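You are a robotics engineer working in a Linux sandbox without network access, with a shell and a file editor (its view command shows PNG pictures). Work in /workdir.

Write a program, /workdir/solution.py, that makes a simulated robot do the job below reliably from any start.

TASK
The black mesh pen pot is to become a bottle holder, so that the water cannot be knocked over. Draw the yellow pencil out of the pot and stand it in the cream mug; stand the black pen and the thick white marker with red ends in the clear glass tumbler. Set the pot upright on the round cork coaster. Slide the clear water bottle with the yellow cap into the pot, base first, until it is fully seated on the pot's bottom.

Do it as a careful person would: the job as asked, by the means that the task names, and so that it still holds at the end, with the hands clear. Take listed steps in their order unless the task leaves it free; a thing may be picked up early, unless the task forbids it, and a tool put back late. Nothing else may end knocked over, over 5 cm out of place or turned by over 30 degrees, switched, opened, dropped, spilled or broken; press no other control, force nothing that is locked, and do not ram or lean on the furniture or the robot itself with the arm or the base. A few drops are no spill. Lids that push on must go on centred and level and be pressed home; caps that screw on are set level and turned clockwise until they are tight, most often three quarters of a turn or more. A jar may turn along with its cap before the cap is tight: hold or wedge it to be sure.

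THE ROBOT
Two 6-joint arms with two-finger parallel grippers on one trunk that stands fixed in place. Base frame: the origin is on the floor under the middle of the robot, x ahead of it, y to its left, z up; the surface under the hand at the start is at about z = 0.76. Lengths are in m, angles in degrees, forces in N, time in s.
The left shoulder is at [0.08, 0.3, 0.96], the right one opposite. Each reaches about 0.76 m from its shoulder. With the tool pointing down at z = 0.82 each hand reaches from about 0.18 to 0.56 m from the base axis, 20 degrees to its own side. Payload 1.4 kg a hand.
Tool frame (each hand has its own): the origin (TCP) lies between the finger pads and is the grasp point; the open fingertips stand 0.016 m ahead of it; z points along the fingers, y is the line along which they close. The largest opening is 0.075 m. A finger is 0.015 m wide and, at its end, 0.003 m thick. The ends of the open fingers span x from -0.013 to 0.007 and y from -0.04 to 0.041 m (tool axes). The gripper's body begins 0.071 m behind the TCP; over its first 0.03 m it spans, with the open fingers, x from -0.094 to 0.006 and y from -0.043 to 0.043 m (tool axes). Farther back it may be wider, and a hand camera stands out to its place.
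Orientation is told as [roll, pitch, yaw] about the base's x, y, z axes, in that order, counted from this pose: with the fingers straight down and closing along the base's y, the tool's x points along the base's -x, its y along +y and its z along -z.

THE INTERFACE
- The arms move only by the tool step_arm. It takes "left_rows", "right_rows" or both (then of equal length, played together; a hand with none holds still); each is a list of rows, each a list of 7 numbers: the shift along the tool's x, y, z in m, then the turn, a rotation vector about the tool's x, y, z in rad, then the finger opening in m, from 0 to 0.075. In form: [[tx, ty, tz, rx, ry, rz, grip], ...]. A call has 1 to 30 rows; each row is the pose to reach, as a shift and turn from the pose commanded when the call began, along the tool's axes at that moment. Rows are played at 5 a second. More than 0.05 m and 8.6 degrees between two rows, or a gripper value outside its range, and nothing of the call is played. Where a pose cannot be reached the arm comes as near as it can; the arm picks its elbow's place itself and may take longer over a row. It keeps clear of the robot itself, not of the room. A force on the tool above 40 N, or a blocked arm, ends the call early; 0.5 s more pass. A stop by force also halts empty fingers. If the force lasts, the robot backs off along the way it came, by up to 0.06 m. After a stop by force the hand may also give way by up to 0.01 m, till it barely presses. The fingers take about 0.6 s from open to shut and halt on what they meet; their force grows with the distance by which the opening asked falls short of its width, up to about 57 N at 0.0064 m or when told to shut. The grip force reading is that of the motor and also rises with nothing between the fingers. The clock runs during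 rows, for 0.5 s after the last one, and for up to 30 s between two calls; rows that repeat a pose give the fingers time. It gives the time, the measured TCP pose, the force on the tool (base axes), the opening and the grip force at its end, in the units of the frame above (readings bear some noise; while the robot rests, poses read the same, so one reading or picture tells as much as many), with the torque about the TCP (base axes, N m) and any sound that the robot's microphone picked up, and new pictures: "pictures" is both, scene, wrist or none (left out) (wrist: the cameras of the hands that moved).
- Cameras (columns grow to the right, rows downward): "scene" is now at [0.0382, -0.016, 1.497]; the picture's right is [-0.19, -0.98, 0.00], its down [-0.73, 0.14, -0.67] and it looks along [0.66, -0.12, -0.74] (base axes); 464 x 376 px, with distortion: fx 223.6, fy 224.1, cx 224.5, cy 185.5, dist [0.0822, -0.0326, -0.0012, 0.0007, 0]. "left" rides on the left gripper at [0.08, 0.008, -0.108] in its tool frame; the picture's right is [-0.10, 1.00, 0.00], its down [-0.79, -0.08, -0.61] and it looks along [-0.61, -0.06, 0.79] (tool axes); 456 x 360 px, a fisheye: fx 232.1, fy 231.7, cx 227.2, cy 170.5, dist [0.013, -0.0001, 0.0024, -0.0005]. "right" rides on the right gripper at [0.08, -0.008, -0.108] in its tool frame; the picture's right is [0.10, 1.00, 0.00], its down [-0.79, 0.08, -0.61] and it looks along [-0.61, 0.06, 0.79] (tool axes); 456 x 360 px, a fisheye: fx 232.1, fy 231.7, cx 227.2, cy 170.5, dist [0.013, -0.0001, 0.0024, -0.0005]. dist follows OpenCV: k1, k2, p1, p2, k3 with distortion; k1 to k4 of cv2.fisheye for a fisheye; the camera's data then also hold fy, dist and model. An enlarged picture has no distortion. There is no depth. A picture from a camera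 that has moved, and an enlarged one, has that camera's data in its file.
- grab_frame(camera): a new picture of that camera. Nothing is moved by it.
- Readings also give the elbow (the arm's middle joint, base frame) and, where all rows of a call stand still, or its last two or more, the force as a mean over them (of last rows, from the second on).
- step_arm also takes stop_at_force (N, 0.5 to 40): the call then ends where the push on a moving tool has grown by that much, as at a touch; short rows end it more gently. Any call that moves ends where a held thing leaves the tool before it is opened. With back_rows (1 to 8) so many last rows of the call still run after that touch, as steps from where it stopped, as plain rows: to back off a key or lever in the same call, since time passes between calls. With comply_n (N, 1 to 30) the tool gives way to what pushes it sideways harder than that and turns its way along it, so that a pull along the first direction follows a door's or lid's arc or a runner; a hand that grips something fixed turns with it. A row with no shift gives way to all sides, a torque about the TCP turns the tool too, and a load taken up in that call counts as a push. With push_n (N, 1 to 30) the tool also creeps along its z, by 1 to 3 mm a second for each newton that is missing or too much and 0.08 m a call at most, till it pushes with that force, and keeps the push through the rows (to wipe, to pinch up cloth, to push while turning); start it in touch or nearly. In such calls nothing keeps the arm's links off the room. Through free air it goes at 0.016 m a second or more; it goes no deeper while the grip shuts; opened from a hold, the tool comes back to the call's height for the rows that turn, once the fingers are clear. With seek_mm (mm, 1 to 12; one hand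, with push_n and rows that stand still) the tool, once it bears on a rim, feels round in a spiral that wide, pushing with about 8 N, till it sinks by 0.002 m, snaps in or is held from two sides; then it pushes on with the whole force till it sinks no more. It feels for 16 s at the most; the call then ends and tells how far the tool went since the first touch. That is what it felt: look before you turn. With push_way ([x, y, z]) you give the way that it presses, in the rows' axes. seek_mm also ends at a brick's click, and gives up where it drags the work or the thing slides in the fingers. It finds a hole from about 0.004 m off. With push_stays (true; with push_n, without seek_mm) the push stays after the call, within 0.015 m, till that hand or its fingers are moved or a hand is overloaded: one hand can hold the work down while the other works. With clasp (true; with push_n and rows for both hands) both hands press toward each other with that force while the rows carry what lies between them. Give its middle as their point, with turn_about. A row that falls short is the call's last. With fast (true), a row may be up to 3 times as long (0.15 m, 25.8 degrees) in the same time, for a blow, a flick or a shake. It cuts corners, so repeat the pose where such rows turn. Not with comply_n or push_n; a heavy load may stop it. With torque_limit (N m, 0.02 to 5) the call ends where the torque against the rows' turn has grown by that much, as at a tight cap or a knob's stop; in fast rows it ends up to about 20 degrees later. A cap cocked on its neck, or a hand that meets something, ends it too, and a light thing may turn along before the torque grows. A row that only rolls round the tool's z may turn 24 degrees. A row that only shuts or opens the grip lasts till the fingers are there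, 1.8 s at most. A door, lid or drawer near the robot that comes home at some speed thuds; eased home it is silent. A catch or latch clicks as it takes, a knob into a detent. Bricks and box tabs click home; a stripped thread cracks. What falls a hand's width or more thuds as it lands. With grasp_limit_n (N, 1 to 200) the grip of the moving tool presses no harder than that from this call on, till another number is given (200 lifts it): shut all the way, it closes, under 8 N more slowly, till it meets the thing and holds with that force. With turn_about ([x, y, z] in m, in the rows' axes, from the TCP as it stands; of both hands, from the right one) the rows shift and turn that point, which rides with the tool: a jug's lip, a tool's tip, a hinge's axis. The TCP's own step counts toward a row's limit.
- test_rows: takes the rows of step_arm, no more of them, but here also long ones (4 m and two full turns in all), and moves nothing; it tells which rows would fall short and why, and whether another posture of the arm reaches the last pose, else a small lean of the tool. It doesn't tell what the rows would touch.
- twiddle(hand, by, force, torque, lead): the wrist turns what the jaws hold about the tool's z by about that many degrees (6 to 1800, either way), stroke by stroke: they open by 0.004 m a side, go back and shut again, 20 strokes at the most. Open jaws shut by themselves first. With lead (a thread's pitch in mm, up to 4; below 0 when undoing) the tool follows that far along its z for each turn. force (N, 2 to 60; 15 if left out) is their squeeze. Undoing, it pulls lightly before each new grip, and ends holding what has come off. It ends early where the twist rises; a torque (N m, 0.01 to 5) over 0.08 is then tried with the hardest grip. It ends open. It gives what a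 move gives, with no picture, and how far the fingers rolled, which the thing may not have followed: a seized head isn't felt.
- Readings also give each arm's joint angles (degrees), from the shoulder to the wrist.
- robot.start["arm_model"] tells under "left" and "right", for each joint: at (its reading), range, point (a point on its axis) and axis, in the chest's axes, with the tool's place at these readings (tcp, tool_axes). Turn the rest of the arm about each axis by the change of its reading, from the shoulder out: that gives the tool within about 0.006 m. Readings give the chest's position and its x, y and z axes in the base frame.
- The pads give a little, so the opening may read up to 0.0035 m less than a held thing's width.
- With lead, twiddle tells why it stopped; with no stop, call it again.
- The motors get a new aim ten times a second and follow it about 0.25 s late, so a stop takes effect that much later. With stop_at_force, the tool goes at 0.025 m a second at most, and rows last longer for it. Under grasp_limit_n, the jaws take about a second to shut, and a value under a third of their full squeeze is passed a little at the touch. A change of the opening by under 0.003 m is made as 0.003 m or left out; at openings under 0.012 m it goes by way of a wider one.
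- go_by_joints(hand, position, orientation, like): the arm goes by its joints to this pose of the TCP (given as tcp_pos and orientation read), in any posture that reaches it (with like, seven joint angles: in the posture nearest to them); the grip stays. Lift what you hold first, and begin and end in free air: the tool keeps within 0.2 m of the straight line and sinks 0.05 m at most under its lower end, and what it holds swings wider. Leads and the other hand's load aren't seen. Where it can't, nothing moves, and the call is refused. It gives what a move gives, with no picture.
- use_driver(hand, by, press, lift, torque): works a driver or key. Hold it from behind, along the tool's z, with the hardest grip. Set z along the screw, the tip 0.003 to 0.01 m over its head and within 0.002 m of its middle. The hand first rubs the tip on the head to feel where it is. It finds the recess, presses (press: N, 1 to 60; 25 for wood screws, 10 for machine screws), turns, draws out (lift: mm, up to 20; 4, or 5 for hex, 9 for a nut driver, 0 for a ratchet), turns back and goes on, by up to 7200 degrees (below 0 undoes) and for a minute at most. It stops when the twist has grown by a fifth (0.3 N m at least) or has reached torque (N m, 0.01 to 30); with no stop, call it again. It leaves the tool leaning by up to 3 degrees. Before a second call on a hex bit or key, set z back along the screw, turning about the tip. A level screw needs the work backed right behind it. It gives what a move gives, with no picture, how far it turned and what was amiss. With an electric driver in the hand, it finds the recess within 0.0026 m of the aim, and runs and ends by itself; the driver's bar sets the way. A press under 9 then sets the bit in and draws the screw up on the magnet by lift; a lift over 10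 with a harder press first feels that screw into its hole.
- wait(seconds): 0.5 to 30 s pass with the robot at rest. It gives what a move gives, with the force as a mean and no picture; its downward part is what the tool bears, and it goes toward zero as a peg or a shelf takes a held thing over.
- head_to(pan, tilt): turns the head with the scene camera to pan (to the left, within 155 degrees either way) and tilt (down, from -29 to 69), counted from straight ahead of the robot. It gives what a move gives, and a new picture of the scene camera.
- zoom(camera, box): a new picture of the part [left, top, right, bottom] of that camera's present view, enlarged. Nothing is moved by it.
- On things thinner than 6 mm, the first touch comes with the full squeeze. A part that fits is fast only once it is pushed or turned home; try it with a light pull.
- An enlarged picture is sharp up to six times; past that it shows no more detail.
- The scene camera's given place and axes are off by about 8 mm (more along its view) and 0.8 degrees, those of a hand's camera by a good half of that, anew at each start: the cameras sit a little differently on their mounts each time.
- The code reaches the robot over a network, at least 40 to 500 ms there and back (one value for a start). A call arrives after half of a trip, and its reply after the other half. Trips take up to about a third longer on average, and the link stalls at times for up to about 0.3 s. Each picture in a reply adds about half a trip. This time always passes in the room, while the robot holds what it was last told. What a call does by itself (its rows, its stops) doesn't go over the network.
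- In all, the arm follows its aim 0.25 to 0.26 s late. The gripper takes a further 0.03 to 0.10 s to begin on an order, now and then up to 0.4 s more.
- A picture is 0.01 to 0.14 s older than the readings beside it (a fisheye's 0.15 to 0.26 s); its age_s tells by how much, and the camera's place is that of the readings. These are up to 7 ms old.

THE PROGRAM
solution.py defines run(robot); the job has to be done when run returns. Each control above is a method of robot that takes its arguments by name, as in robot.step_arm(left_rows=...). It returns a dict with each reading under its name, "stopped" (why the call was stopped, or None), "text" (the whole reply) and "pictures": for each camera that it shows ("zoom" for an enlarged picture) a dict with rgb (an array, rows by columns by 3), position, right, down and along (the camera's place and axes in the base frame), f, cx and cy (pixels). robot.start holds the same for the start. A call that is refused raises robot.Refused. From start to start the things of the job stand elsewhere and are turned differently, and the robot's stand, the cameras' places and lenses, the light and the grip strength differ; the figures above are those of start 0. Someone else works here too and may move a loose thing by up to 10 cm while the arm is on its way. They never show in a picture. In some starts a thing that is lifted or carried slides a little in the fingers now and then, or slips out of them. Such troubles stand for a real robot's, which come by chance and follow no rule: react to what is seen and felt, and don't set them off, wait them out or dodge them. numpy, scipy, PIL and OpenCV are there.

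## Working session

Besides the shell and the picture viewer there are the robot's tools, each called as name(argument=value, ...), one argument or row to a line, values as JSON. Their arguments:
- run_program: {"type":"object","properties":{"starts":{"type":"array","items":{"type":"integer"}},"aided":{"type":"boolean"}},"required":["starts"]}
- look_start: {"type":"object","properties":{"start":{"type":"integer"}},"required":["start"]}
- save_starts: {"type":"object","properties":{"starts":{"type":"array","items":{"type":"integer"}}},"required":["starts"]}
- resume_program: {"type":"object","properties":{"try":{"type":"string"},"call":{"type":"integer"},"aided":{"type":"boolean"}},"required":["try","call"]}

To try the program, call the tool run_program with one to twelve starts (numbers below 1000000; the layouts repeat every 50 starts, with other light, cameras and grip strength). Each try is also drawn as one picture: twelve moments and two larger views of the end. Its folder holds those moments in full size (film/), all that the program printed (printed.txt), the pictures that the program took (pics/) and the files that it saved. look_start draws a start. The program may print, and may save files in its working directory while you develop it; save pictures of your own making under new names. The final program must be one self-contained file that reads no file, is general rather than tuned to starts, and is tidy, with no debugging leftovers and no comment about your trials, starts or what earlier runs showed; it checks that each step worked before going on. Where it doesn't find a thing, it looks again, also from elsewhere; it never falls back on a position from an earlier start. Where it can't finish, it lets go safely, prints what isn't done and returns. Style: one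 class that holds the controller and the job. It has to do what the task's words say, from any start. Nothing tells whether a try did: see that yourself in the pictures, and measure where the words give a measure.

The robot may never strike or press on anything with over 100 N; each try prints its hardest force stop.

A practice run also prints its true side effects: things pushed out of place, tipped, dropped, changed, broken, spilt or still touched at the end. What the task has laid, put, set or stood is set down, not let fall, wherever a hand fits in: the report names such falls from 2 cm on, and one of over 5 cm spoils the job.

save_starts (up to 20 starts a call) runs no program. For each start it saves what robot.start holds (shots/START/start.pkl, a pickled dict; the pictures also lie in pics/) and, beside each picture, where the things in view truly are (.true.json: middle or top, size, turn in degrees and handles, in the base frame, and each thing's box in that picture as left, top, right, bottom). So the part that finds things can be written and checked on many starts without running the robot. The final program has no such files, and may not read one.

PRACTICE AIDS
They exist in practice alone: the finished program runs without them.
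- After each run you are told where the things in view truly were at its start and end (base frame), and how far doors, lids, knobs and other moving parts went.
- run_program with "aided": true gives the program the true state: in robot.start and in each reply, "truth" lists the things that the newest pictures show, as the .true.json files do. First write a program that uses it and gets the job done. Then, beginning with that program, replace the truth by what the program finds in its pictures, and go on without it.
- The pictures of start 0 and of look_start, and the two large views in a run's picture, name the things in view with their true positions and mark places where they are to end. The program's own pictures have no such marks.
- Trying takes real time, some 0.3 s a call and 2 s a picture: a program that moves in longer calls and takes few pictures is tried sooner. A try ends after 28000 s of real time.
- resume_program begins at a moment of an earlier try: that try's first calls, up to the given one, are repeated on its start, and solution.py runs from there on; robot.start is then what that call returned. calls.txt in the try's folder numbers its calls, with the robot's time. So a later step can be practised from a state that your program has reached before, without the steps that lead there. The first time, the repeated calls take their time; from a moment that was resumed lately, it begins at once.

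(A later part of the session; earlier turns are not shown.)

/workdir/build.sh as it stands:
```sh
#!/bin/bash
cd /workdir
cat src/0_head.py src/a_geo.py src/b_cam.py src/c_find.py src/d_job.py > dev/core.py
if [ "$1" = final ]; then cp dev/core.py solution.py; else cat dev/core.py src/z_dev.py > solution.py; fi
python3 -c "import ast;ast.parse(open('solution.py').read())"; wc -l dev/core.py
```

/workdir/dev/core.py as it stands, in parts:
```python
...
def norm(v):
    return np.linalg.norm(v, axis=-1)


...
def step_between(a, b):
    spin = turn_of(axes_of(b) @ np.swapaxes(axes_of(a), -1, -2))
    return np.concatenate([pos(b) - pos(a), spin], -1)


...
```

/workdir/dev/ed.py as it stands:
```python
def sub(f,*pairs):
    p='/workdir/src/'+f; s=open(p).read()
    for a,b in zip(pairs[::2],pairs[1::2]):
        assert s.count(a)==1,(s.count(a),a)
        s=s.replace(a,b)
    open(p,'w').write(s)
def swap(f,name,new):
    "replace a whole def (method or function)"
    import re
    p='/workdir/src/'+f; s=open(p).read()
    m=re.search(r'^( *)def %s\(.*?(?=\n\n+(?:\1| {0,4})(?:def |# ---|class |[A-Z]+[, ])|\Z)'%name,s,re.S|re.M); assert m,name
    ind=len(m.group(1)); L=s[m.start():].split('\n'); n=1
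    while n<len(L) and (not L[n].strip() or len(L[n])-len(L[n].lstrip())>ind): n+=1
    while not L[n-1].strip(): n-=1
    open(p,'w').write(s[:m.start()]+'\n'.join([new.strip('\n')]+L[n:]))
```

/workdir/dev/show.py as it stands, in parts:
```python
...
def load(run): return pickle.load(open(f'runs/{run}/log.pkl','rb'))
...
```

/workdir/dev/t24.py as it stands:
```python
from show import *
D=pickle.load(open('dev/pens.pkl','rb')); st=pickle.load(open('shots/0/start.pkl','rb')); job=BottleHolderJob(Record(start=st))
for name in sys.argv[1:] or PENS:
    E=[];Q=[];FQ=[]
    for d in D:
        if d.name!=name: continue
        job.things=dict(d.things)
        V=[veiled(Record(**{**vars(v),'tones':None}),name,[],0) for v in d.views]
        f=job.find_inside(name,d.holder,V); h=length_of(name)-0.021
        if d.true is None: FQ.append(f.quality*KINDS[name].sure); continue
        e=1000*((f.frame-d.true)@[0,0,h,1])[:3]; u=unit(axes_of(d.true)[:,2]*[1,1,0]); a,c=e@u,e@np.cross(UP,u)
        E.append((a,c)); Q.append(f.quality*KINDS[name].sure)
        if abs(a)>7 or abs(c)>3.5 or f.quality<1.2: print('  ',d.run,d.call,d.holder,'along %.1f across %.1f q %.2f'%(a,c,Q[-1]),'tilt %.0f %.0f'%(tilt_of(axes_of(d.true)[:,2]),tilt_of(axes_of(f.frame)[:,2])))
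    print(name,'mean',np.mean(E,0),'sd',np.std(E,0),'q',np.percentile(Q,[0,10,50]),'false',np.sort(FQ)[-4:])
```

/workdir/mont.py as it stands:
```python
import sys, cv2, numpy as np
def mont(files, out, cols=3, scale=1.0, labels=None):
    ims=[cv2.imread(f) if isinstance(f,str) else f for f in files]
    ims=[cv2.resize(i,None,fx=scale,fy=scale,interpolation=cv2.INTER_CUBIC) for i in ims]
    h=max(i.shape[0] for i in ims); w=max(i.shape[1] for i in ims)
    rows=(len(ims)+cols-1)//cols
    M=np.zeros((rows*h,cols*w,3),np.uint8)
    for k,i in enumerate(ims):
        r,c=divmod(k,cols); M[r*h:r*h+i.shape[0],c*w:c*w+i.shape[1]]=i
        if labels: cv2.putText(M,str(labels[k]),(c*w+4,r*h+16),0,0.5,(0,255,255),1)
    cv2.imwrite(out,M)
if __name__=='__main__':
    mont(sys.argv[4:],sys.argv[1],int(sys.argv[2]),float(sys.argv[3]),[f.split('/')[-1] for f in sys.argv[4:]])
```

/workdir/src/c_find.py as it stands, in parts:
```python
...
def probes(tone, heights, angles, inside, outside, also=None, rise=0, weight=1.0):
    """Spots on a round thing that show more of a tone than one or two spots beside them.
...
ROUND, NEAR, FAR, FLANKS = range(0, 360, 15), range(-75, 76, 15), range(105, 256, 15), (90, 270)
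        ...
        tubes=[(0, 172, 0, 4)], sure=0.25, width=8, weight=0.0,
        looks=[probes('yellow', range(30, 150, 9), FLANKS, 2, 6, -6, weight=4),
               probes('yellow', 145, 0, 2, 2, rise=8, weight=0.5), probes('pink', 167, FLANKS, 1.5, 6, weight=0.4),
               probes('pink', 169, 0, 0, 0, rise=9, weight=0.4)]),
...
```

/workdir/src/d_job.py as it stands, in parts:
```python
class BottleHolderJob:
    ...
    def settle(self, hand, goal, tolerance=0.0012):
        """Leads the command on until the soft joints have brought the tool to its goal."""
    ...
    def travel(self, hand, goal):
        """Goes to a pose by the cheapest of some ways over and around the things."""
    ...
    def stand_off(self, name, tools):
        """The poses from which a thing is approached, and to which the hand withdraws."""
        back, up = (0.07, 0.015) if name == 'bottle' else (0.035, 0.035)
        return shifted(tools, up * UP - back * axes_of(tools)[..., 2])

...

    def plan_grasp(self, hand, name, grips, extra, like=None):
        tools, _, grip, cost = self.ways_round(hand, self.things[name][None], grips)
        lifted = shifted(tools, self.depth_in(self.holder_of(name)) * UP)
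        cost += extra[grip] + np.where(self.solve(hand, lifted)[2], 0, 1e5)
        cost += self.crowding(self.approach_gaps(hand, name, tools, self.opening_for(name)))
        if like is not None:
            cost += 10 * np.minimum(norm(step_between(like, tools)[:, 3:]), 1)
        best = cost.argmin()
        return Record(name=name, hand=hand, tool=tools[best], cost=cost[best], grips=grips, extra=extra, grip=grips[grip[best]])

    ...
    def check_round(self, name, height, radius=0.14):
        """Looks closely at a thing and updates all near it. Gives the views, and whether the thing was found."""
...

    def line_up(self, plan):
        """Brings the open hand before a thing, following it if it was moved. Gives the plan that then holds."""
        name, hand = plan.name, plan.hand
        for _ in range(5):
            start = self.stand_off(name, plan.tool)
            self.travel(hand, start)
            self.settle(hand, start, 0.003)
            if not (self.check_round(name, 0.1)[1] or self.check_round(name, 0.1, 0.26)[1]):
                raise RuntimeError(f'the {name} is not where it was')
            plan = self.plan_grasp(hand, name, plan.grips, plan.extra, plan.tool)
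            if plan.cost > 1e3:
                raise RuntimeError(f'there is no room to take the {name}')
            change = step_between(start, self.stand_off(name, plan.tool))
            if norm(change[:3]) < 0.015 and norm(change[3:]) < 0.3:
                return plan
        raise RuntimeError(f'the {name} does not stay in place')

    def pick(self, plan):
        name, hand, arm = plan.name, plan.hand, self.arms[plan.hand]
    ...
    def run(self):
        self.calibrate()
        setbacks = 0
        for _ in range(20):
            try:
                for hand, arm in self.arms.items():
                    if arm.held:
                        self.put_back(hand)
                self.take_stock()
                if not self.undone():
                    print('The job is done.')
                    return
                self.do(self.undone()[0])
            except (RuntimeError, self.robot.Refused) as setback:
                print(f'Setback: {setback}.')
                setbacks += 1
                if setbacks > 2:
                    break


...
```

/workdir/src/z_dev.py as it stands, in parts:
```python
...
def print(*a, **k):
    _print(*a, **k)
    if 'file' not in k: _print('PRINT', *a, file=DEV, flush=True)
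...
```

View /workdir/view/a.png

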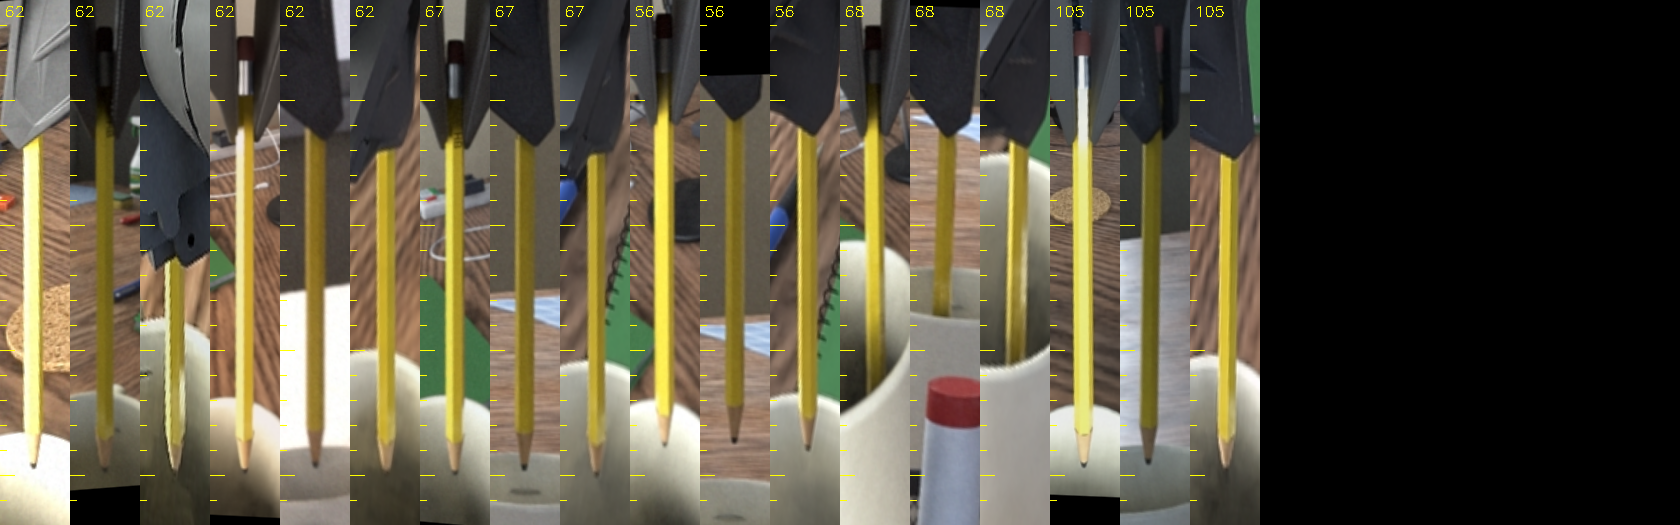

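```bash
cd /workdir && python3 - <<'E'
import sys; sys.path.insert(0,'dev')
from ed import *
sub('c_find.py',
"""        looks=[probes('yellow', range(30, 150, 9), FLANKS, 2, 6, -6, weight=4),
               probes('yellow', 145, 0, 2, 2, rise=8, weight=0.5), probes""",
"""        looks=[probes('yellow', range(18, 146, 9), FLANKS, 2, 6, -6, weight=4),
               probes('yellow', 16, 0, 2, 2, rise=-7, weight=0.6),
               probes('yellow', 145, 0, 2, 2, rise=7, weight=0.5), probes""")
swap('d_job.py','line_up','''
    def line_up(self, plan):
        """Brings the open hand before a thing, following it if it was moved. Gives the plan that then holds."""
        name, hand = plan.name, plan.hand
        for attempt in range(6):
            start, before = self.stand_off(name, plan.tool), self.things[name]
            self.travel(hand, start)
            self.settle(hand, start, 0.003)
            if not (self.check_round(name, 0.1)[1] or self.check_round(name, 0.1, 0.26)[1]):
                raise RuntimeError(f'the {name} is not where it was')
            plan = self.plan_grasp(hand, name, plan.grips, plan.extra, plan.tool, 10 * 3 ** attempt)
            if plan.cost > 1e3:
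                raise RuntimeError(f'there is no room to take the {name}')
            change = step_between(start, self.stand_off(name, plan.tool))
            if norm(change[:3]) < 0.015 and norm(change[3:]) < 0.3:
                return plan
        raise RuntimeError(f'the {name} does not stay in place')
'''.replace("start, before = self.stand_off(name, plan.tool), self.things[name]","start = self.stand_off(name, plan.tool)").replace("10 * 3 ** attempt","10 + 60 * attempt"))
sub('d_job.py',"def plan_grasp(self, hand, name, grips, extra, like=None):","def plan_grasp(self, hand, name, grips, extra, like=None, loyalty=0):",
"cost += 10 * np.minimum","cost += loyalty * np.minimum",
"if setbacks > 2:","if setbacks > 3:")
E
./build.sh; python3 dev/t24.py pencil pen; cat dev/t19.py | head -30
```

```text
1332 dev/core.py
   011_start0 84 mug along 2.1 across -8.0 q 0.38 tilt 34 35
pencil mean [ 4.49 -1.2 ] sd [1.28 2.06] q [0.36 0.42 0.56] false [0.11 0.12 0.17 0.19]
   011_start3 179 pot along -1.6 across 3.8 q 0.52 tilt 7 5
   013_start2 205 pot along 4.7 across 2.4 q 0.26 tilt 35 31
   013_start2 213 pot along 1.5 across 0.0 q 0.31 tilt 35 34
pen mean [-1.57  0.47] sd [3.29 1.34] q [0.26 0.46 0.63] false [0.17 0.19 0.23 0.25]
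# replay a stock-taking offline on logged views
from show import *
import time
L=load(sys.argv[1]); job=BottleHolderJob(Record(start=L['start']))
for c in map(int,sys.argv[2:]):
    E=[e for e in L['log'] if e.call==c]; V=[L['views'][i] for i in E[0].views]
    if not job.things: job.things=dict(E[0].things)
    t0=time.time()
    if E[0].tag=='standing':
        spots = grid(np.arange(0.28, 0.92, 0.0025), np.arange(-0.5, 0.55, 0.0025))
        for n in STANDING:
            ok=job.update_standing(n,V,spots); print(c,n,ok,n in job.things and (pos(job.things[n])*1000,round(quality(n,job.unblocked(n,V),job.things[n]),2)),'%.1f'%(time.time()-t0))
    else:
        for n in PENS:
            ok=job.update_pen(n,V,['pot',GOALS[n]]); print(c,n,ok,job.holder_of(n),round(quality(n,job.unblocked(n,V),job.things[n]),2),'%.1f'%(time.time()-t0))
```

run_program(
  starts=[0,4,5,6,7,8],
  aided=true,
)

```text
start 0: the program ran to its end; ended at 507 s after 272 calls; force stops 0; side effects: water/cap is still touched; water does not stay where it was left; picture: runs/014_start0/film.png
truly, at the start (base frame, m): pencil middle [0.432, 0.029, 0.849], turned 48.0 degrees; mug middle [0.497, 0.199, 0.807], turned 33.0 degrees; marker pen middle [0.469, 0.047, 0.831], turned -86.0 degrees; tumbler middle [0.637, 0.178, 0.806], turned -93.0 degrees; pen middle [0.461, 0.026, 0.835], turned 103.0 degrees; pen pot middle [0.453, 0.053, 0.809], turned 168.0 degrees; coaster middle [0.642, -0.032, 0.763], turned 167.0 degrees; water bottle middle [0.524, -0.266, 0.866], turned 167.0 degrees; lid middle [0.524, -0.266, 0.97], turned 167.0 degrees; backtick key middle [0.49, -0.571, 0.792], slid to -0.0 (shut 0.0, open 0.004); escape key middle [0.514, -0.566, 0.795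], slid to -0.0 (shut 0.0, open 0.004); tab key middle [0.473, -0.58, 0.79], slid to -0.0 (shut 0.0, open 0.004); control key middle [0.417, -0.589, 0.785], slid to -0.0 (shut 0.0, open 0.004); caps lock key middle [0.455, -0.586, 0.788], slid to -0.0 (shut 0.0, open 0.004); shift key middle [0.437, -0.595, 0.787], slid to -0.0 (shut 0.0, open 0.004); one key middle [0.494, -0.59, 0.792], slid to -0.0 (shut 0.0, open 0.004)
truly, at the end (base frame, m): pencil middle [0.479, 0.158, 0.85], turned 81.0 degrees; mug middle [0.497, 0.199, 0.807], turned 33.0 degrees; marker pen middle [0.613, 0.175, 0.839], turned 0.0 degrees; tumbler middle [0.637, 0.178, 0.806], turned -93.0 degrees; pen middle [0.666, 0.177, 0.841], turned 178.0 degrees; pen pot middle [0.644, -0.031, 0.815], turned 174.0 degrees; coaster middle [0.642, -0.032, 0.763], turned 167.0 degrees; water bottle middle [0.284, -0.341, 0.985], turned -163.0 degrees; lid middle [0.305, -0.333, 1.086], turned -163.0 degrees; control key middle [0.417, -0.589, 0.785], slid to -0.0 (shut 0.0, open 0.004); shift key middle [0.437, -0.595, 0.787], slid to -0.0 (shut 0.0, open 0.004); escape key middle [0.514, -0.566, 0.795], slid to -0.0 (shut 0.0, open 0.004); meta key middle [0.422, -0.612, 0.785], slid to -0.0 (shut 0.0, open 0.004); z key middle [0.444, -0.625, 0.787], slid to -0.0 (shut 0.0, open 0.004); alt key middle [0.426, -0.636, 0.785], slid to -0.0 (shut 0.0, open 0.004); microphone middle [0.274, -0.753, 1.199], turned to -0.0 degrees (shut -90.0, open 90.0)
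truly, parts that move: backtick key slides from 0 (shut) to 4 (open) mm: -0 at the start, -0 to -0 on the way, -0 at the end; escape key slides from 0 (shut) to 4 (open) mm: -0 at the start, -0 to -0 on the way, -0 at the end; tab key slides from 0 (shut) to 4 (open) mm: -0 at the start, -0 to -0 on the way, -0 at the end; control key slides from 0 (shut) to 4 (open) mm: -0 at the start, -0 to -0 on the way, -0 at the end; caps lock key slides from 0 (shut) to 4 (open) mm: -0 at the start, -0 to -0 on the way, -0 at the end; shift key slides from 0 (shut) to 4 (open) mm: -0 at the start, -0 to -0 on the way, -0 at the end; one key slides from 0 (shut) to 4 (open) mm: -0 at the start, -0 to -0 on the way, -0 at the end; monitor power button slides from 0 (shut) to 2 (open) mm: -0 at the start, -0 to -0 on the way, -0 at the end
Setback: the bottle slipped out of the fingers.
Setback: the bottle was not found.
Setback: the bottle was not found.
Setback: the bottle was not found.

start 4: the program ran to its end; ended at 429 s after 312 calls; force stops 0; side effects: none; picture: runs/014_start4/film.png
truly, at the start (base frame, m): pencil middle [0.559, 0.024, 0.849], turned 132.0 degrees; mug middle [0.503, 0.241, 0.807], turned -103.0 degrees; marker pen middle [0.545, 0.063, 0.831], turned -2.0 degrees; tumbler middle [0.679, 0.066, 0.806], turned 70.0 degrees; pen middle [0.566, 0.053, 0.835], turned -173.0 degrees; pen pot middle [0.538, 0.048, 0.809], turned -109.0 degrees; coaster middle [0.658, -0.107, 0.763], turned 151.0 degrees; water bottle middle [0.483, -0.322, 0.866], turned -156.0 degrees; lid middle [0.483, -0.322, 0.97], turned -156.0 degrees; control key middle [0.467, -0.639, 0.785], slid to -0.0 (shut 0.0, open 0.004); shift key middle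 [0.487, -0.645, 0.787], slid to -0.0 (shut 0.0, open 0.004); caps lock key middle [0.505, -0.636, 0.788], slid to -0.0 (shut 0.0, open 0.004); tab key middle [0.523, -0.63, 0.79], slid to -0.0 (shut 0.0, open 0.004); backtick key middle [0.54, -0.621, 0.792], slid to -0.0 (shut 0.0, open 0.004); meta key middle [0.472, -0.662, 0.785], slid to -0.0 (shut 0.0, open 0.004); escape key middle [0.564, -0.616, 0.795], slid to -0.0 (shut 0.0, open 0.004)
truly, at the end (base frame, m): pencil middle [0.513, 0.228, 0.851], turned 90.0 degrees; mug middle [0.503, 0.241, 0.807], turned -103.0 degrees; marker pen middle [0.656, 0.059, 0.839], turned 6.0 degrees; tumbler middle [0.679, 0.066, 0.806], turned 70.0 degrees; pen middle [0.704, 0.081, 0.841], turned -148.0 degrees; pen pot middle [0.657, -0.105, 0.815], turned -121.0 degrees; coaster middle [0.658, -0.107, 0.763], turned 151.0 degrees; water bottle middle [0.659, -0.102, 0.876], turned -151.0 degrees; lid middle [0.659, -0.102, 0.98], turned -151.0 degrees
truly, parts that move: control key slides from 0 (shut) to 4 (open) mm: -0 at the start, -0 to -0 on the way, -0 at the end; shift key slides from 0 (shut) to 4 (open) mm: -0 at the start, -0 to -0 on the way, -0 at the end; caps lock key slides from 0 (shut) to 4 (open) mm: -0 at the start, -0 to -0 on the way, -0 at the end; tab key slides from 0 (shut) to 4 (open) mm: -0 at the start, -0 to -0 on the way, -0 at the end; backtick key slides from 0 (shut) to 4 (open) mm: -0 at the start, -0 to -0 on the way, -0 at the end; meta key slides from 0 (shut) to 4 (open) mm: -0 at the start, -0 to -0 on the way, -0 at the end; escape key slides from 0 (shut) to 4 (open) mm: -0 at the start, -0 to -0 on the way, -0 at the end; one key slides from 0 (shut) to 4 (open) mm: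 -0 at the start, -0 to -0 on the way, -0 at the end
The job is done.

start 5: the program ran to its end; ended at 312 s after 233 calls; force stops 0; side effects: pen pot is still touched; picture: runs/014_start5/film.png
truly, at the start (base frame, m): pencil middle [0.563, 0.015, 0.849], turned 151.0 degrees; mug middle [0.66, 0.236, 0.807], turned -33.0 degrees; marker pen middle [0.537, 0.048, 0.831], turned 17.0 degrees; tumbler middle [0.675, -0.003, 0.806], turned 35.0 degrees; pen middle [0.56, 0.045, 0.835], turned -154.0 degrees; pen pot middle [0.535, 0.031, 0.809], turned -90.0 degrees; coaster middle [0.527, -0.133, 0.763], turned 121.0 degrees; water bottle middle [0.581, -0.251, 0.866], turned -92.0 degrees; lid middle [0.581, -0.251, 0.97], turned -92.0 degrees; control key middle [0.467, -0.639, 0.785], slid to -0.0 (shut 0.0, open 0.004); backtick key middle [0.54, -0.621, 0.792], slid to -0.0 (shut 0.0, open 0.004); tab key middle [0.523, -0.63, 0.79], slid to -0.0 (shut 0.0, open 0.004); caps lock key middle [0.505, -0.636, 0.788], slid to -0.0 (shut 0.0, open 0.004); escape key middle [0.564, -0.616, 0.795], slid to -0.0 (shut 0.0, open 0.004); shift key middle [0.487, -0.645, 0.787], slid to -0.0 (shut 0.0, open 0.004); one key middle [0.544, -0.64, 0.792], slid to -0.0 (shut 0.0, open 0.004)
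truly, at the end (base frame, m): pencil middle [0.646, 0.215, 0.851], turned 87.0 degrees; mug middle [0.66, 0.236, 0.807], turned -33.0 degrees; marker pen middle [0.65, -0.006, 0.839], turned 1.0 degrees; tumbler middle [0.675, -0.003, 0.806], turned 35.0 degrees; pen middle [0.671, 0.01, 0.83], turned -40.0 degrees; pen pot middle [0.305, -0.286, 1.025], turned -98.0 degrees; coaster middle [0.527, -0.133, 0.763], turned 121.0 degrees; water bottle middle [0.581, -0.251, 0.866], turned -92.0 degrees; lid middle [0.581, -0.251, 0.97], turned -92.0 degrees
truly, parts that move: control key slides from 0 (shut) to 4 (open) mm: -0 at the start, -0 to -0 on the way, -0 at the end; backtick key slides from 0 (shut) to 4 (open) mm: -0 at the start, -0 to -0 on the way, -0 at the end; tab key slides from 0 (shut) to 4 (open) mm: -0 at the start, -0 to -0 on the way, -0 at the end; caps lock key slides from 0 (shut) to 4 (open) mm: -0 at the start, -0 to -0 on the way, -0 at the end; escape key slides from 0 (shut) to 4 (open) mm: -0 at the start, -0 to -0 on the way, -0 at the end; shift key slides from 0 (shut) to 4 (open) mm: -0 at the start, -0 to -0 on the way, -0 at the end; one key slides from 0 (shut) to 4 (open) mm: -0 at the start, -0 to -0 on the way, -0 at the end
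Setback: the pot slipped out of the fingers.
Setback: the pot was not found.
Setback: the pot was not found.
Setback: the pot was not found.

start 6: the program ran to its end; ended at 406 s after 270 calls; force stops 0; side effects: none; picture: runs/014_start6/film.png
truly, at the start (base frame, m): pencil middle [0.441, 0.175, 0.849], turned -24.0 degrees; mug middle [0.514, 0.289, 0.807], turned 89.0 degrees; marker pen middle [0.469, 0.145, 0.831], turned -158.0 degrees; tumbler middle [0.586, 0.072, 0.806], turned -132.0 degrees; pen middle [0.447, 0.146, 0.835], turned 31.0 degrees; pen pot middle [0.47, 0.162, 0.809], turned 95.0 degrees; coaster middle [0.563, -0.122, 0.763], turned -178.0 degrees; water bottle middle [0.491, -0.294, 0.866], turned -175.0 degrees; lid middle [0.491, -0.294, 0.97], turned -175.0 degrees; control key middle [0.417, -0.589, 0.785], slid to -0.0 (shut 0.0, open 0.004); caps lock key middle [0.455, -0.586, 0.788], slid to -0.0 (shut 0.0, open 0.004); shift key middle [0.437, -0.595, 0.787], slid to -0.0 (shut 0.0, open 0.004); tab key middle [0.473, -0.58, 0.79], slid to -0.0 (shut 0.0, open 0.004); backtick key middle [0.49, -0.571, 0.792], slid to -0.0 (shut 0.0, open 0.004); meta key middle [0.422, -0.612, 0.785], slid to -0.0 (shut 0.0, open 0.004); escape key middle [0.514, -0.566, 0.795], slid to -0.0 (shut 0.0, open 0.004)
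truly, at the end (base frame, m): pencil middle [0.488, 0.256, 0.85], turned 22.0 degrees; mug middle [0.514, 0.289, 0.807], turned 89.0 degrees; marker pen middle [0.608, 0.083, 0.839], turned -150.0 degrees; tumbler middle [0.586, 0.072, 0.806], turned -132.0 degrees; pen middle [0.565, 0.085, 0.836], turned -40.0 degrees; pen pot middle [0.554, -0.122, 0.815], turned 94.0 degrees; coaster middle [0.563, -0.122, 0.763], turned -178.0 degrees; water bottle middle [0.555, -0.119, 0.876], turned -167.0 degrees; lid middle [0.555, -0.119, 0.98], turned -167.0 degrees; control key middle [0.417, -0.589, 0.785], slid to -0.0 (shut 0.0, open 0.004); shift key middle [0.437, -0.595, 0.787], slid to -0.0 (shut 0.0, open 0.004); escape key middle [0.514, -0.566, 0.795], slid to -0.0 (shut 0.0, open 0.004); meta key middle [0.422, -0.612, 0.785], slid to -0.0 (shut 0.0, open 0.004)
truly, parts that move: control key slides from 0 (shut) to 4 (open) mm: -0 at the start, -0 to -0 on the way, -0 at the end; caps lock key slides from 0 (shut) to 4 (open) mm: -0 at the start, -0 to -0 on the way, -0 at the end; shift key slides from 0 (shut) to 4 (open) mm: -0 at the start, -0 to -0 on the way, -0 at the end; tab key slides from 0 (shut) to 4 (open) mm: -0 at the start, -0 to -0 on the way, -0 at the end; backtick key slides from 0 (shut) to 4 (open) mm: -0 at the start, -0 to -0 on the way, -0 at the end; meta key slides from 0 (shut) to 4 (open) mm: -0 at the start, -0 to -0 on the way, -0 at the end; escape key slides from 0 (shut) to 4 (open) mm: -0 at the start, -0 to -0 on the way, -0 at the end; one key slides from 0 (shut) to 4 (open) mm: -0 at the start, -0 to -0 on the way, -0 at the end
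The job is done.

start 7: the program ran to its end; ended at 429 s after 268 calls; force stops 0; side effects: none; picture: runs/014_start7/film.png
truly, at the start (base frame, m): pencil middle [0.448, 0.193, 0.849], turned -93.0 degrees; mug middle [0.505, 0.31, 0.807], turned -56.0 degrees; marker pen middle [0.43, 0.156, 0.831], turned 132.0 degrees; tumbler middle [0.597, 0.114, 0.806], turned 104.0 degrees; pen middle [0.423, 0.178, 0.835], turned -38.0 degrees; pen pot middle [0.446, 0.161, 0.809], turned 26.0 degrees; coaster middle [0.627, -0.104, 0.763], turned -148.0 degrees; water bottle middle [0.475, -0.135, 0.866], turned -72.0 degrees; lid middle [0.475, -0.135, 0.97], turned -72.0 degrees; backtick key middle [0.49, -0.521, 0.792], slid to -0.0 (shut 0.0, open 0.004); tab key middle [0.473, -0.53, 0.79], slid to -0.0 (shut 0.0, open 0.004); control key middle [0.417, -0.539, 0.785], slid to -0.0 (shut 0.0, open 0.004); escape key middle [0.514, -0.516, 0.795], slid to -0.0 (shut 0.0, open 0.004); caps lock key middle [0.455, -0.536, 0.788], slid to -0.0 (shut 0.0, open 0.004); shift key middle [0.437, -0.545, 0.787], slid to -0.0 (shut 0.0, open 0.004); one key middle [0.494, -0.54, 0.792], slid to -0.0 (shut 0.0, open 0.004)
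truly, at the end (base frame, m): pencil middle [0.47, 0.308, 0.85], turned 33.0 degrees; mug middle [0.505, 0.31, 0.807], turned -56.0 degrees; marker pen middle [0.572, 0.113, 0.839], turned -1.0 degrees; tumbler middle [0.597, 0.114, 0.806], turned 104.0 degrees; pen middle [0.625, 0.114, 0.841], turned -176.0 degrees; pen pot middle [0.637, -0.1, 0.815], turned 26.0 degrees; coaster middle [0.627, -0.104, 0.763], turned -148.0 degrees; water bottle middle [0.637, -0.1, 0.876], turned -73.0 degrees; control key middle [0.417, -0.539, 0.785], slid to -0.0 (shut 0.0, open 0.004); shift key middle [0.437, -0.545, 0.787], slid to -0.0 (shut 0.0, open 0.004); backtick key middle [0.49, -0.521, 0.792], slid to -0.0 (shut 0.0, open 0.004); meta key middle [0.422, -0.562, 0.785], slid to -0.0 (shut 0.0, open 0.004); lid middle [0.638, -0.1, 0.98], turned -73.0 degrees; escape key middle [0.514, -0.516, 0.795], slid to -0.0 (shut 0.0, open 0.004); one key middle [0.494, -0.54, 0.792], slid to -0.0 (shut 0.0, open 0.004); microphone middle [0.274, -0.703, 1.199], turned to -0.0 degrees (shut -90.0, open 90.0)
truly, parts that move: backtick key slides from 0 (shut) to 4 (open) mm: -0 at the start, -0 to -0 on the way, -0 at the end; tab key slides from 0 (shut) to 4 (open) mm: -0 at the start, -0 to -0 on the way, -0 at the end; control key slides from 0 (shut) to 4 (open) mm: -0 at the start, -0 to -0 on the way, -0 at the end; escape key slides from 0 (shut) to 4 (open) mm: -0 at the start, -0 to -0 on the way, -0 at the end; caps lock key slides from 0 (shut) to 4 (open) mm: -0 at the start, -0 to -0 on the way, -0 at the end; shift key slides from 0 (shut) to 4 (open) mm: -0 at the start, -0 to -0 on the way, -0 at the end; one key slides from 0 (shut) to 4 (open) mm: -0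 at the start, -0 to -0 on the way, -0 at the end; function one key slides from 0 (shut) to 4 (open) mm: -0 at the start, -0 to -0 on the way, -0 at the end
The job is done.

start 8: the program ran to its end; ended at 413 s after 286 calls; force stops 0; side effects: none; picture: runs/014_start8/film.png
truly, at the start (base frame, m): pencil middle [0.585, 0.067, 0.849], turned 112.0 degrees; mug middle [0.538, 0.232, 0.807], turned -24.0 degrees; marker pen middle [0.585, 0.109, 0.831], turned -22.0 degrees; tumbler middle [0.719, 0.102, 0.806], turned -101.0 degrees; pen middle [0.601, 0.092, 0.835], turned 167.0 degrees; pen pot middle [0.573, 0.097, 0.809], turned -129.0 degrees; coaster middle [0.647, -0.056, 0.763], turned -158.0 degrees; water bottle middle [0.483, -0.104, 0.866], turned -27.0 degrees; lid middle [0.483, -0.104, 0.97], turned -28.0 degrees; control key middle [0.467, -0.589, 0.785], slid to -0.0 (shut 0.0, open 0.004); caps lock key middle [0.505, -0.586, 0.788], slid to -0.0 (shut 0.0, open 0.004); backtick key middle [0.54, -0.571, 0.792], slid to -0.0 (shut 0.0, open 0.004); tab key middle [0.523, -0.58, 0.79], slid to -0.0 (shut 0.0, open 0.004); shift key middle [0.487, -0.595, 0.787], slid to -0.0 (shut 0.0, open 0.004); escape key middle [0.564, -0.566, 0.795], slid to -0.0 (shut 0.0, open 0.004); meta key middle [0.472, -0.612, 0.785], slid to -0.0 (shut 0.0, open 0.004)
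truly, at the end (base frame, m): pencil middle [0.51, 0.225, 0.837], turned 48.0 degrees; mug middle [0.538, 0.232, 0.807], turned -24.0 degrees; marker pen middle [0.694, 0.1, 0.839], turned 1.0 degrees; tumbler middle [0.719, 0.102, 0.806], turned -101.0 degrees; pen middle [0.709, 0.109, 0.828], turned -36.0 degrees; pen pot middle [0.647, -0.056, 0.815], turned -139.0 degrees; coaster middle [0.647, -0.056, 0.763], turned -158.0 degrees; water bottle middle [0.649, -0.057, 0.876], turned -27.0 degrees; lid middle [0.649, -0.057, 0.98], turned -27.0 degrees; backtick key middle [0.54, -0.571, 0.792], slid to -0.0 (shut 0.0, open 0.004)
truly, parts that move: control key slides from 0 (shut) to 4 (open) mm: -0 at the start, -0 to -0 on the way, -0 at the end; caps lock key slides from 0 (shut) to 4 (open) mm: -0 at the start, -0 to -0 on the way, -0 at the end; backtick key slides from 0 (shut) to 4 (open) mm: -0 at the start, -0 to -0 on the way, -0 at the end; tab key slides from 0 (shut) to 4 (open) mm: -0 at the start, -0 to -0 on the way, -0 at the end; shift key slides from 0 (shut) to 4 (open) mm: -0 at the start, -0 to -0 on the way, -0 at the end; escape key slides from 0 (shut) to 4 (open) mm: -0 at the start, -0 to -0 on the way, -0 at the end; meta key slides from 0 (shut) to 4 (open) mm: -0 at the start, -0 to -0 on the way, -0 at the end; one key slides from 0 (shut) to 4 (open) mm: -0 at the start, -0 to -0 on the way, -0 at the end
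The job is done.
```

```bash
cd /workdir; grep -n -B12 -A8 'slipped' runs/014_start0/dev.txt | cut -c1-260 | sed -E 's/ +/ /g'; echo; grep -n -B12 -A8 'slipped' runs/014_start5/dev.txt | cut -c1-260| sed -E 's/ +/ /g'; grep -H -E 'TRUE|TEXT' runs/014*/dev.txt | cut -c1-220| sed -E 's/ +/ /g'
```

```text
235-[224 420/823s] plan bottle right cost 10.0 [ 529.4 -262.4 876. ] az 8 dip 20
236-[224 420/823s] PICK bottle right
237-[226 437/831s] fingers right 0.075 gap 0.0748
238-[227 440/835s] settle [ 0.7 -0.7 -1.3 -0.4 0.2 0.1] lead [ 0. -0.2 -0.6 -0.1 0. 0. ]
239-[228 440/838s] learn left True [-0.1 -1.3 -0.3 -0. 0.1 -0.2]
240-[230 440/844s] learn right True [-2.1 -0.8 -0.9 0.1 -0.1 -0.1]
241-[232 440/848s] stand bottle [ 526.3 -262.6 0. ] tilt 0 q 1.58 3 8649
242-[232 440/848s] plan bottle right cost 10.0 [ 529.2 -262.2 876. ] az 8 dip 20
243-[233 448/852s] settle [-0.4 -0.2 -1.8 -0.1 0.3 0.1] lead [ 0. -0.2 -0.6 -0.1 0. 0. ]
244-[234 452/856s] settle [-0.1 -0.2 -2.4 0.1 0.3 -0.1] lead [ 0. -0.2 -0.6 -0.1 0. 0. ]
245-[235 454/861s] fingers right 0.0 gap 0.0591
246- TEXT 236 t: 457.5 right joints allow a turn about the tool's z of: [120.0, -110.0] stopped in row 10 (right hand): the held thing left the tool; the commanded pose is now the measured one
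247:PRINT Setback: the bottle slipped out of the fingers.
248-[244 463/913s] stand stand [802.9 42.2 0. ] tilt 0 q 2.00 1 107520
249-[244 463/914s] stand bottle [ 963. -265.4 0. ] tilt 0 q 0.84 1 107520
250-[244 463/914s] MISS bottle
251-[244 463/915s] stand mug [480.8 195.4 0. ] tilt 0 q 1.56 1 107520
252-[244 463/915s] stand pot [641.9 -28.1 6. ] tilt 0 q 1.76 1 107520
253-[244 463/916s] stand coaster [ 353.7 -465.8 0. ] tilt 0 q 1.21 1 107520
254-[244 463/916s] stand coaster [639.5 -26.2 0. ] tilt 0 q 1.52 1 49
255-[244 463/916s] stand tumbler [635.8 183.7 0. ] tilt 0 q 4.51 1 107520

190-[181 251/560s] PICK pot right
191-[183 262/565s] fingers right 0.027999999999999997 gap 0.0281
192-[184 266/570s] settle [-0.6 -1. 0.1 -0.1 -0.2 -0.1] lead [ 0. 0. 0.1 0. -0. -0. ]
193-[185 266/573s] learn left True [-0.1 -0. -0.3 -0. 0.1 -0.1]
194-[187 266/576s] learn right True [ 1.8 0.6 0.1 0. -0.1 0.2]
195-[189 266/580s] stand pot [534.5 33.8 0. ] tilt 0 q 1.55 3 8649
196-[189 266/580s] stand tumbler [675.4 1.7 0. ] tilt 0 q 0.49 3 8649
197-[189 266/580s] MISS tumbler
198-[189 266/580s] plan pot right cost 0.5 [553.9 2.3 853.7] az 32 dip 45
199-[193 274/586s] settle [ 0.8 -0.1 0.6 -0. -0.3 0.1] lead [-0.4 -0.5 -1.8 0. 0.3 0.1]
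200-[195 278/591s] settle [-0.6 -0.5 -0.9 0.1 0.3 0. ] lead [ 1. 0.2 -1.3 0.2 0.1 -0.1]
201-[196 280/594s] fingers right 0.0 gap 0.0059
202:PRINT Setback: the pot slipped out of the fingers.
203-[205 289/615s] stand stand [855.4 -7.1 0. ] tilt 0 q 1.78 1 107520
204-[205 289/616s] stand bottle [ 584.8 -249.1 0. ] tilt 0 q 1.76 1 107520
205-[205 289/616s] stand mug [644.2 252.5 0. ] tilt 0 q 1.58 1 107520
206-[205 289/617s] stand pot [ 397.5 -397.1 0. ] tilt 0 q 0.83 1 107520
207-[205 289/617s] MISS pot
208-[205 289/618s] stand coaster [ 527.1 -129.6 0. ] tilt 0 q 1.62 1 107520
209-[205 289/618s] stand tumbler [676.2 1.7 0. ] tilt 0 q 2.62 1 107520
210-[206 289/625s] learn left True [ 0.1 1.1 0.3 0.1 -0.1 0.2]
runs/014_start0/dev.txt: TEXT 236 t: 457.5 right joints allow a turn about the tool's z of: [120.0, -110.0] stopped in row 10 (right hand): the held thing left the tool; the commanded pose is now the measured one
```

```bash
cd /workdir && cat > dev/t29.py <<'E'
from show import *
L=load(sys.argv[1])
for i in range(int(sys.argv[2]),int(sys.argv[3])+1):
    k,kw,r=L['calls'][i-1]
    h='left' if 'left_rows' in kw else 'right'
    print(i,k,h,len(kw.get(h+'_rows',[])),{a:b for a,b in kw.items() if 'rows' not in a},r.get('t'),r.get(h+'_tcp_pos'),'gap',r.get(h+'_finger_gap'),r.get(h+'_grip_force'),r.get(h+'_wrist_force'),r.get('stopped'),[ (a,b) for a,b in r.items() if 'sound' in a or 'hear' in a])
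E
python3 dev/t29.py 014_start0 234 238; python3 dev/t29.py 014_start5 195 199;  python3 dev/t29.py 014_start4 215 235 | grep step_arm | cut -c1-150; for s in 4 6 7 8; do grep -E 'fingers.* 0.0 gap|LIFTED' runs/014_start$s/dev.txt | awk '{printf "%s ", $NF}'; echo; done
```

```text
234 step_arm right 12 {} 451.6 [0.5364, -0.2649, 0.8597] gap 0.0748 0.0 [-2.8, -0.9, 2.0] None []
235 step_arm right 3 {'grasp_limit_n': 40} 454.1 [0.5375, -0.2647, 0.8609] gap 0.0591 32.0 [-1.8, -0.3, 1.3] None []
236 step_arm right 10 {} 457.5 [0.5563, -0.2643, 0.9301] gap 0.0281 39.4 [-2.4, -0.2, 0.4] stopped in row 10 (right hand): the held thing left the tool; the commanded pose is now the measured one []
237 step_arm left 4 {} 459.4 [0.3232, 0.3154, 1.0885] gap 0.024 0.0 [-2.0, -0.8, -3.6] None []
238 step_arm right 12 {} 463.1 [0.3223, -0.319, 1.0664] gap 0.0284 34.4 [0.2, 1.8, -6.4] None []
195 step_arm right 3 {} 278.0 [0.5503, 0.0062, 0.8617] gap 0.0281 0.0 [-3.9, -2.9, 1.6] None []
196 step_arm right 3 {'grasp_limit_n': 25} 280.4 [0.5512, 0.007, 0.8619] gap 0.0059 22.0 [-4.6, -2.4, 0.7] None []
197 step_arm right 8 {} 283.2 [0.5531, 0.0063, 0.8885] gap 0.002 26.0 [0.1, 0.1, -3.8] None []
198 step_arm left 3 {} 284.5 [0.3255, 0.3131, 1.0903] gap 0.0241 0.0 [-1.6, 0.2, -1.8] None []
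199 step_arm right 18 {} 289.0 [0.319, -0.3242, 1.0834] gap 0.002 26.1 [-0.4, 3.1, -3.2] None []
221 step_arm left 4 {} 304.3 [0.3191, 0.3237, 1.094] gap 0.0238 0.0 [1.9, 0.2, 1.4] None []
222 step_arm right 3 {'grasp_limit_n': 30} 305.9 [0.3232, -0.3169, 1.0815] gap 0.0748 0.0 [1.5, -0.7, 0.2] None []
223 step_arm right 12 {} 309.1 [0.4251, -0.3206, 0.9011] gap 0.0748 0.0 [-1.1, -1.4, 2.5] None []
229 step_arm right 9 {} 313.0 [0.4522, -0.3207, 0.8849] gap 0.0748 0.0 [-2.4, -0.4, 1.5] None []
230 step_arm right 3 {} 314.2 [0.4556, -0.3204, 0.8895] gap 0.0748 0.0 [1.5, -0.5, -3.1] None []
231 step_arm right 3 {} 315.4 [0.4539, -0.3198, 0.8895] gap 0.0748 0.0 [2.1, -1.3, -2.9] None []
232 step_arm right 12 {} 318.4 [0.4915, -0.3204, 0.8647] gap 0.0748 0.0 [-2.2, -0.7, 2.2] None []
233 step_arm right 3 {'grasp_limit_n': 40} 320.3 [0.4916, -0.3209, 0.8648] gap 0.0598 35.2 [-4.1, -0.5, 2.4] None []
234 step_arm right 10 {} 322.9 [0.4963, -0.3208, 0.9] gap 0.0598 35.6 [1.3, -0.8, -7.7] None []
235 step_arm left 3 {} 324.2 [0.3186, 0.3234, 1.0937] gap 0.0238 0.0 [0.7, 0.1, 2.5] None []
0.0065 0.0065 0.016 0.016 0.0088 0.0088 0.0061 0.0061 0.0598 0.0598 0.0585 0.0585 
0.006 0.006 0.0108 0.0108 0.016 0.016 0.0048 0.0048 0.0596 0.0596 
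0.0068 0.0068 0.016 0.016 0.0088 0.0088 0.006 0.006 0.0596 0.0596 
0.0062 0.0062 0.016 0.016 0.0088 0.0088 0.0056 0.0057 0.0594 0.0594 
```

View /workdir/runs/014_start0/film.png

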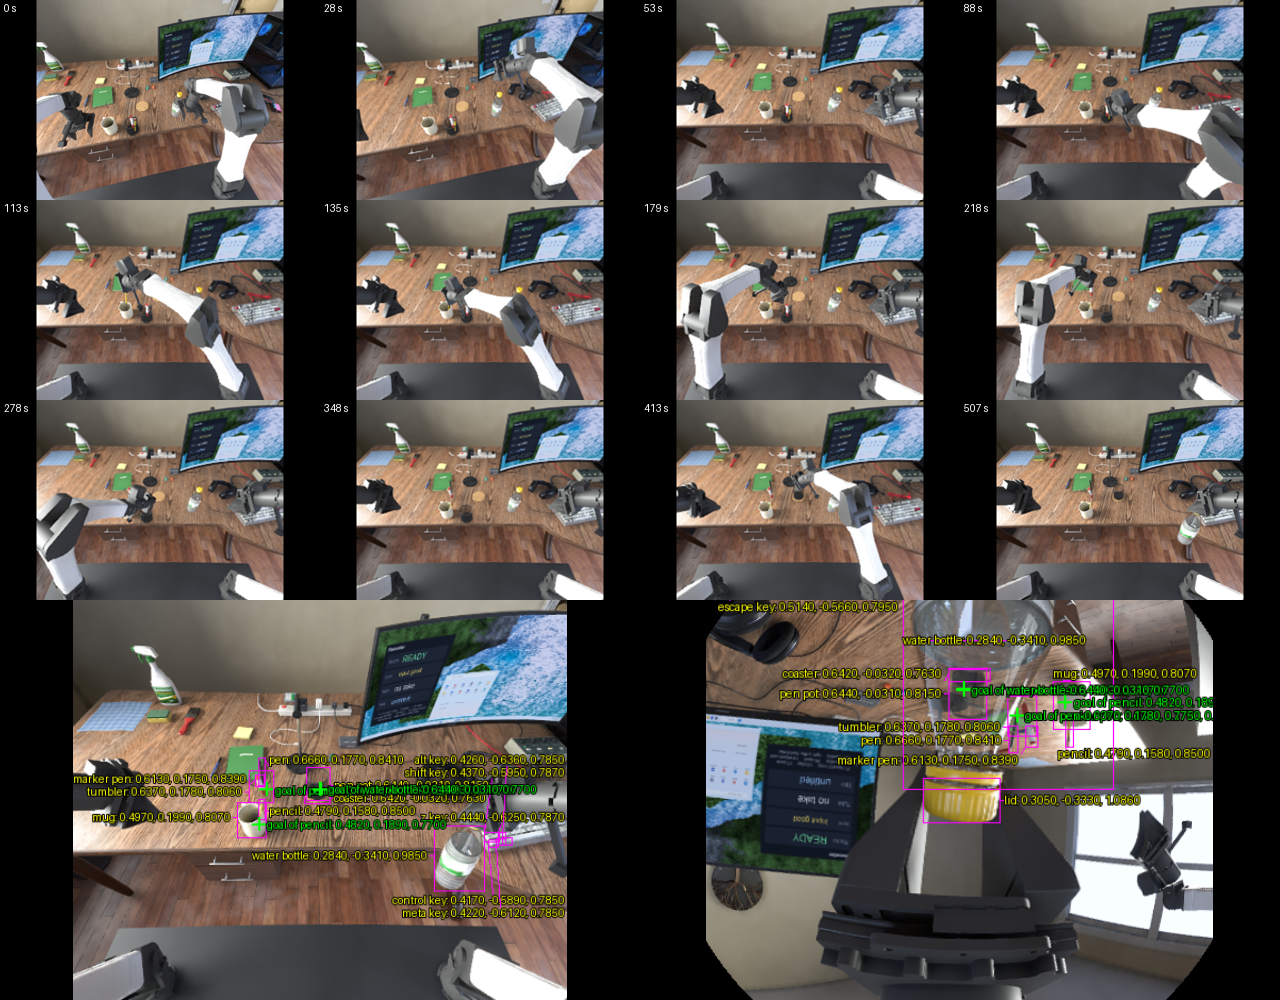

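```bash
cd /workdir && cat > solution.py <<'E'
import numpy as np
from scipy.spatial.transform import Rotation
def run(robot):
    r=robot.start
    R=Rotation.from_euler('xyz',r['right_orientation'],degrees=True).as_matrix()@np.diag([-1,1,-1])
    up=R.T@[0,0,1]
    for i in range(12):
        r=robot.step_arm(right_rows=[[*(up*0.004*k),0,0,0,0.0] for k in (1,2)],pictures='wrist')
        t=[a for a in r['truth'] if a['name'] in('water bottle',)]
        print(r['t'],r['right_tcp_pos'],r['right_finger_gap'],r['right_grip_force'],r['stopped'],[(a['centre'],a['tilt']) for a in t])
E
sed -n 230,238p runs/014_start0/calls.txt | cut -c1-150
```

```text
230 442.8 s grab_frame
231 444.1 s zoom
232 444.8 s zoom
233 448.2 s step_arm
234 451.6 s step_arm
235 454.1 s step_arm
236 457.5 s step_arm
237 459.4 s step_arm
238 463.1 s step_arm
```

resume_program(
  try="014_start0",
  call=235,
  aided=true,
)

```text
start 0: the program ran to its end; ended at 478 s after 12 calls; force stops 0; side effects: water is still touched; water/cap is still touched; picture: runs/015_start0/film.png
truly, at the start (base frame, m): pencil middle [0.432, 0.029, 0.849], turned 48.0 degrees; mug middle [0.497, 0.199, 0.807], turned 33.0 degrees; marker pen middle [0.469, 0.047, 0.831], turned -86.0 degrees; tumbler middle [0.637, 0.178, 0.806], turned -93.0 degrees; pen middle [0.461, 0.026, 0.835], turned 103.0 degrees; pen pot middle [0.453, 0.053, 0.809], turned 168.0 degrees; coaster middle [0.642, -0.032, 0.763], turned 167.0 degrees; water bottle middle [0.524, -0.266, 0.866], turned 167.0 degrees; lid middle [0.524, -0.266, 0.97], turned 167.0 degrees; backtick key middle [0.49, -0.571, 0.792], slid to -0.0 (shut 0.0, open 0.004); escape key middle [0.514, -0.566, 0.795], slid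 to -0.0 (shut 0.0, open 0.004); tab key middle [0.473, -0.58, 0.79], slid to -0.0 (shut 0.0, open 0.004); control key middle [0.417, -0.589, 0.785], slid to -0.0 (shut 0.0, open 0.004); caps lock key middle [0.455, -0.586, 0.788], slid to -0.0 (shut 0.0, open 0.004); shift key middle [0.437, -0.595, 0.787], slid to -0.0 (shut 0.0, open 0.004); one key middle [0.494, -0.59, 0.792], slid to -0.0 (shut 0.0, open 0.004)
truly, at the end (base frame, m): pencil middle [0.479, 0.158, 0.85], turned 81.0 degrees; mug middle [0.497, 0.199, 0.807], turned 33.0 degrees; marker pen middle [0.613, 0.175, 0.839], turned 0.0 degrees; tumbler middle [0.637, 0.178, 0.806], turned -93.0 degrees; pen middle [0.666, 0.177, 0.841], turned 178.0 degrees; pen pot middle [0.644, -0.031, 0.815], turned 174.0 degrees; coaster middle [0.642, -0.032, 0.763], turned 167.0 degrees; water bottle middle [0.473, -0.269, 0.868], turned 161.0 degrees; lid middle [0.485, -0.269, 0.971], turned 161.0 degrees; headphones middle [0.688, -0.528, 0.802], turned -90.0 degrees; headphone lead middle [0.67, -0.517, 0.77]; monitor power button middle [0.856, -0.433, 0.896], slid to -0.0 (shut 0.0, open 0.002); memory stick middle [0.85, -0.153, 0.764], turned -78.0 degrees; memory stick middle [0.85, -0.102, 0.764], turned -103.0 degrees; headphone stand middle [0.81, 0.04, 0.901], turned -90.0 degrees
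truly, parts that move: backtick key slides from 0 (shut) to 4 (open) mm: -0 at the start, -0 to -0 on the way, -0 at the end; escape key slides from 0 (shut) to 4 (open) mm: -0 at the start, -0 to -0 on the way, -0 at the end; tab key slides from 0 (shut) to 4 (open) mm: -0 at the start, -0 to -0 on the way, -0 at the end; control key slides from 0 (shut) to 4 (open) mm: -0 at the start, -0 to -0 on the way, -0 at the end; caps lock key slides from 0 (shut) to 4 (open) mm: -0 at the start, -0 to -0 on the way, -0 at the end; shift key slides from 0 (shut) to 4 (open) mm: -0 at the start, -0 to -0 on the way, -0 at the end; one key slides from 0 (shut) to 4 (open) mm: -0 at the start, -0 to -0 on the way, -0 at the end; monitor power button slides from 0 (shut) to 2 (open) mm: -0 at the start, -0 to -0 on the way, -0 at the end
455.6 [0.5373, -0.2652, 0.8609] 0.0591 32.1 None [([0.524, -0.266, 0.867], 0)]
457.2 [0.5327, -0.2656, 0.8612] 0.0589 31.6 None [([0.519, -0.267, 0.867], 0)]
458.9 [0.5283, -0.2659, 0.8617] 0.0589 31.0 None [([0.515, -0.267, 0.867], 1)]
460.6 [0.5233, -0.267, 0.8623] 0.0589 30.9 None [([0.51, -0.267, 0.867], 2)]
462.3 [0.5193, -0.2662, 0.863] 0.0589 30.9 None [([0.506, -0.267, 0.867], 3)]
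464.7 [0.5374, -0.2629, 0.9039] 0.0389 26.9 stopped in row 2 (right hand): the held thing left the tool; the commanded pose is now the measured one [([0.5, -0.267, 0.867], 1)]
467.0 [0.5392, -0.263, 0.9118] 0.0319 32.0 None [([0.498, -0.267, 0.867], 0)]
469.6 [0.5384, -0.2633, 0.9168] 0.0278 31.7 None [([0.495, -0.267, 0.867], 1)]
471.8 [0.536, -0.2626, 0.9189] 0.0259 31.7 None [([0.491, -0.268, 0.867], 1)]
473.4 [0.5326, -0.263, 0.9188] 0.0259 31.0 None [([0.486, -0.268, 0.867], 3)]
475.6 [0.5287, -0.2631, 0.9193] 0.0254 33.1 None [([0.481, -0.268, 0.868], 4)]
477.3 [0.5238, -0.2635, 0.9189] 0.0254 32.7 None [([0.473, -0.269, 0.868], 6)]
```

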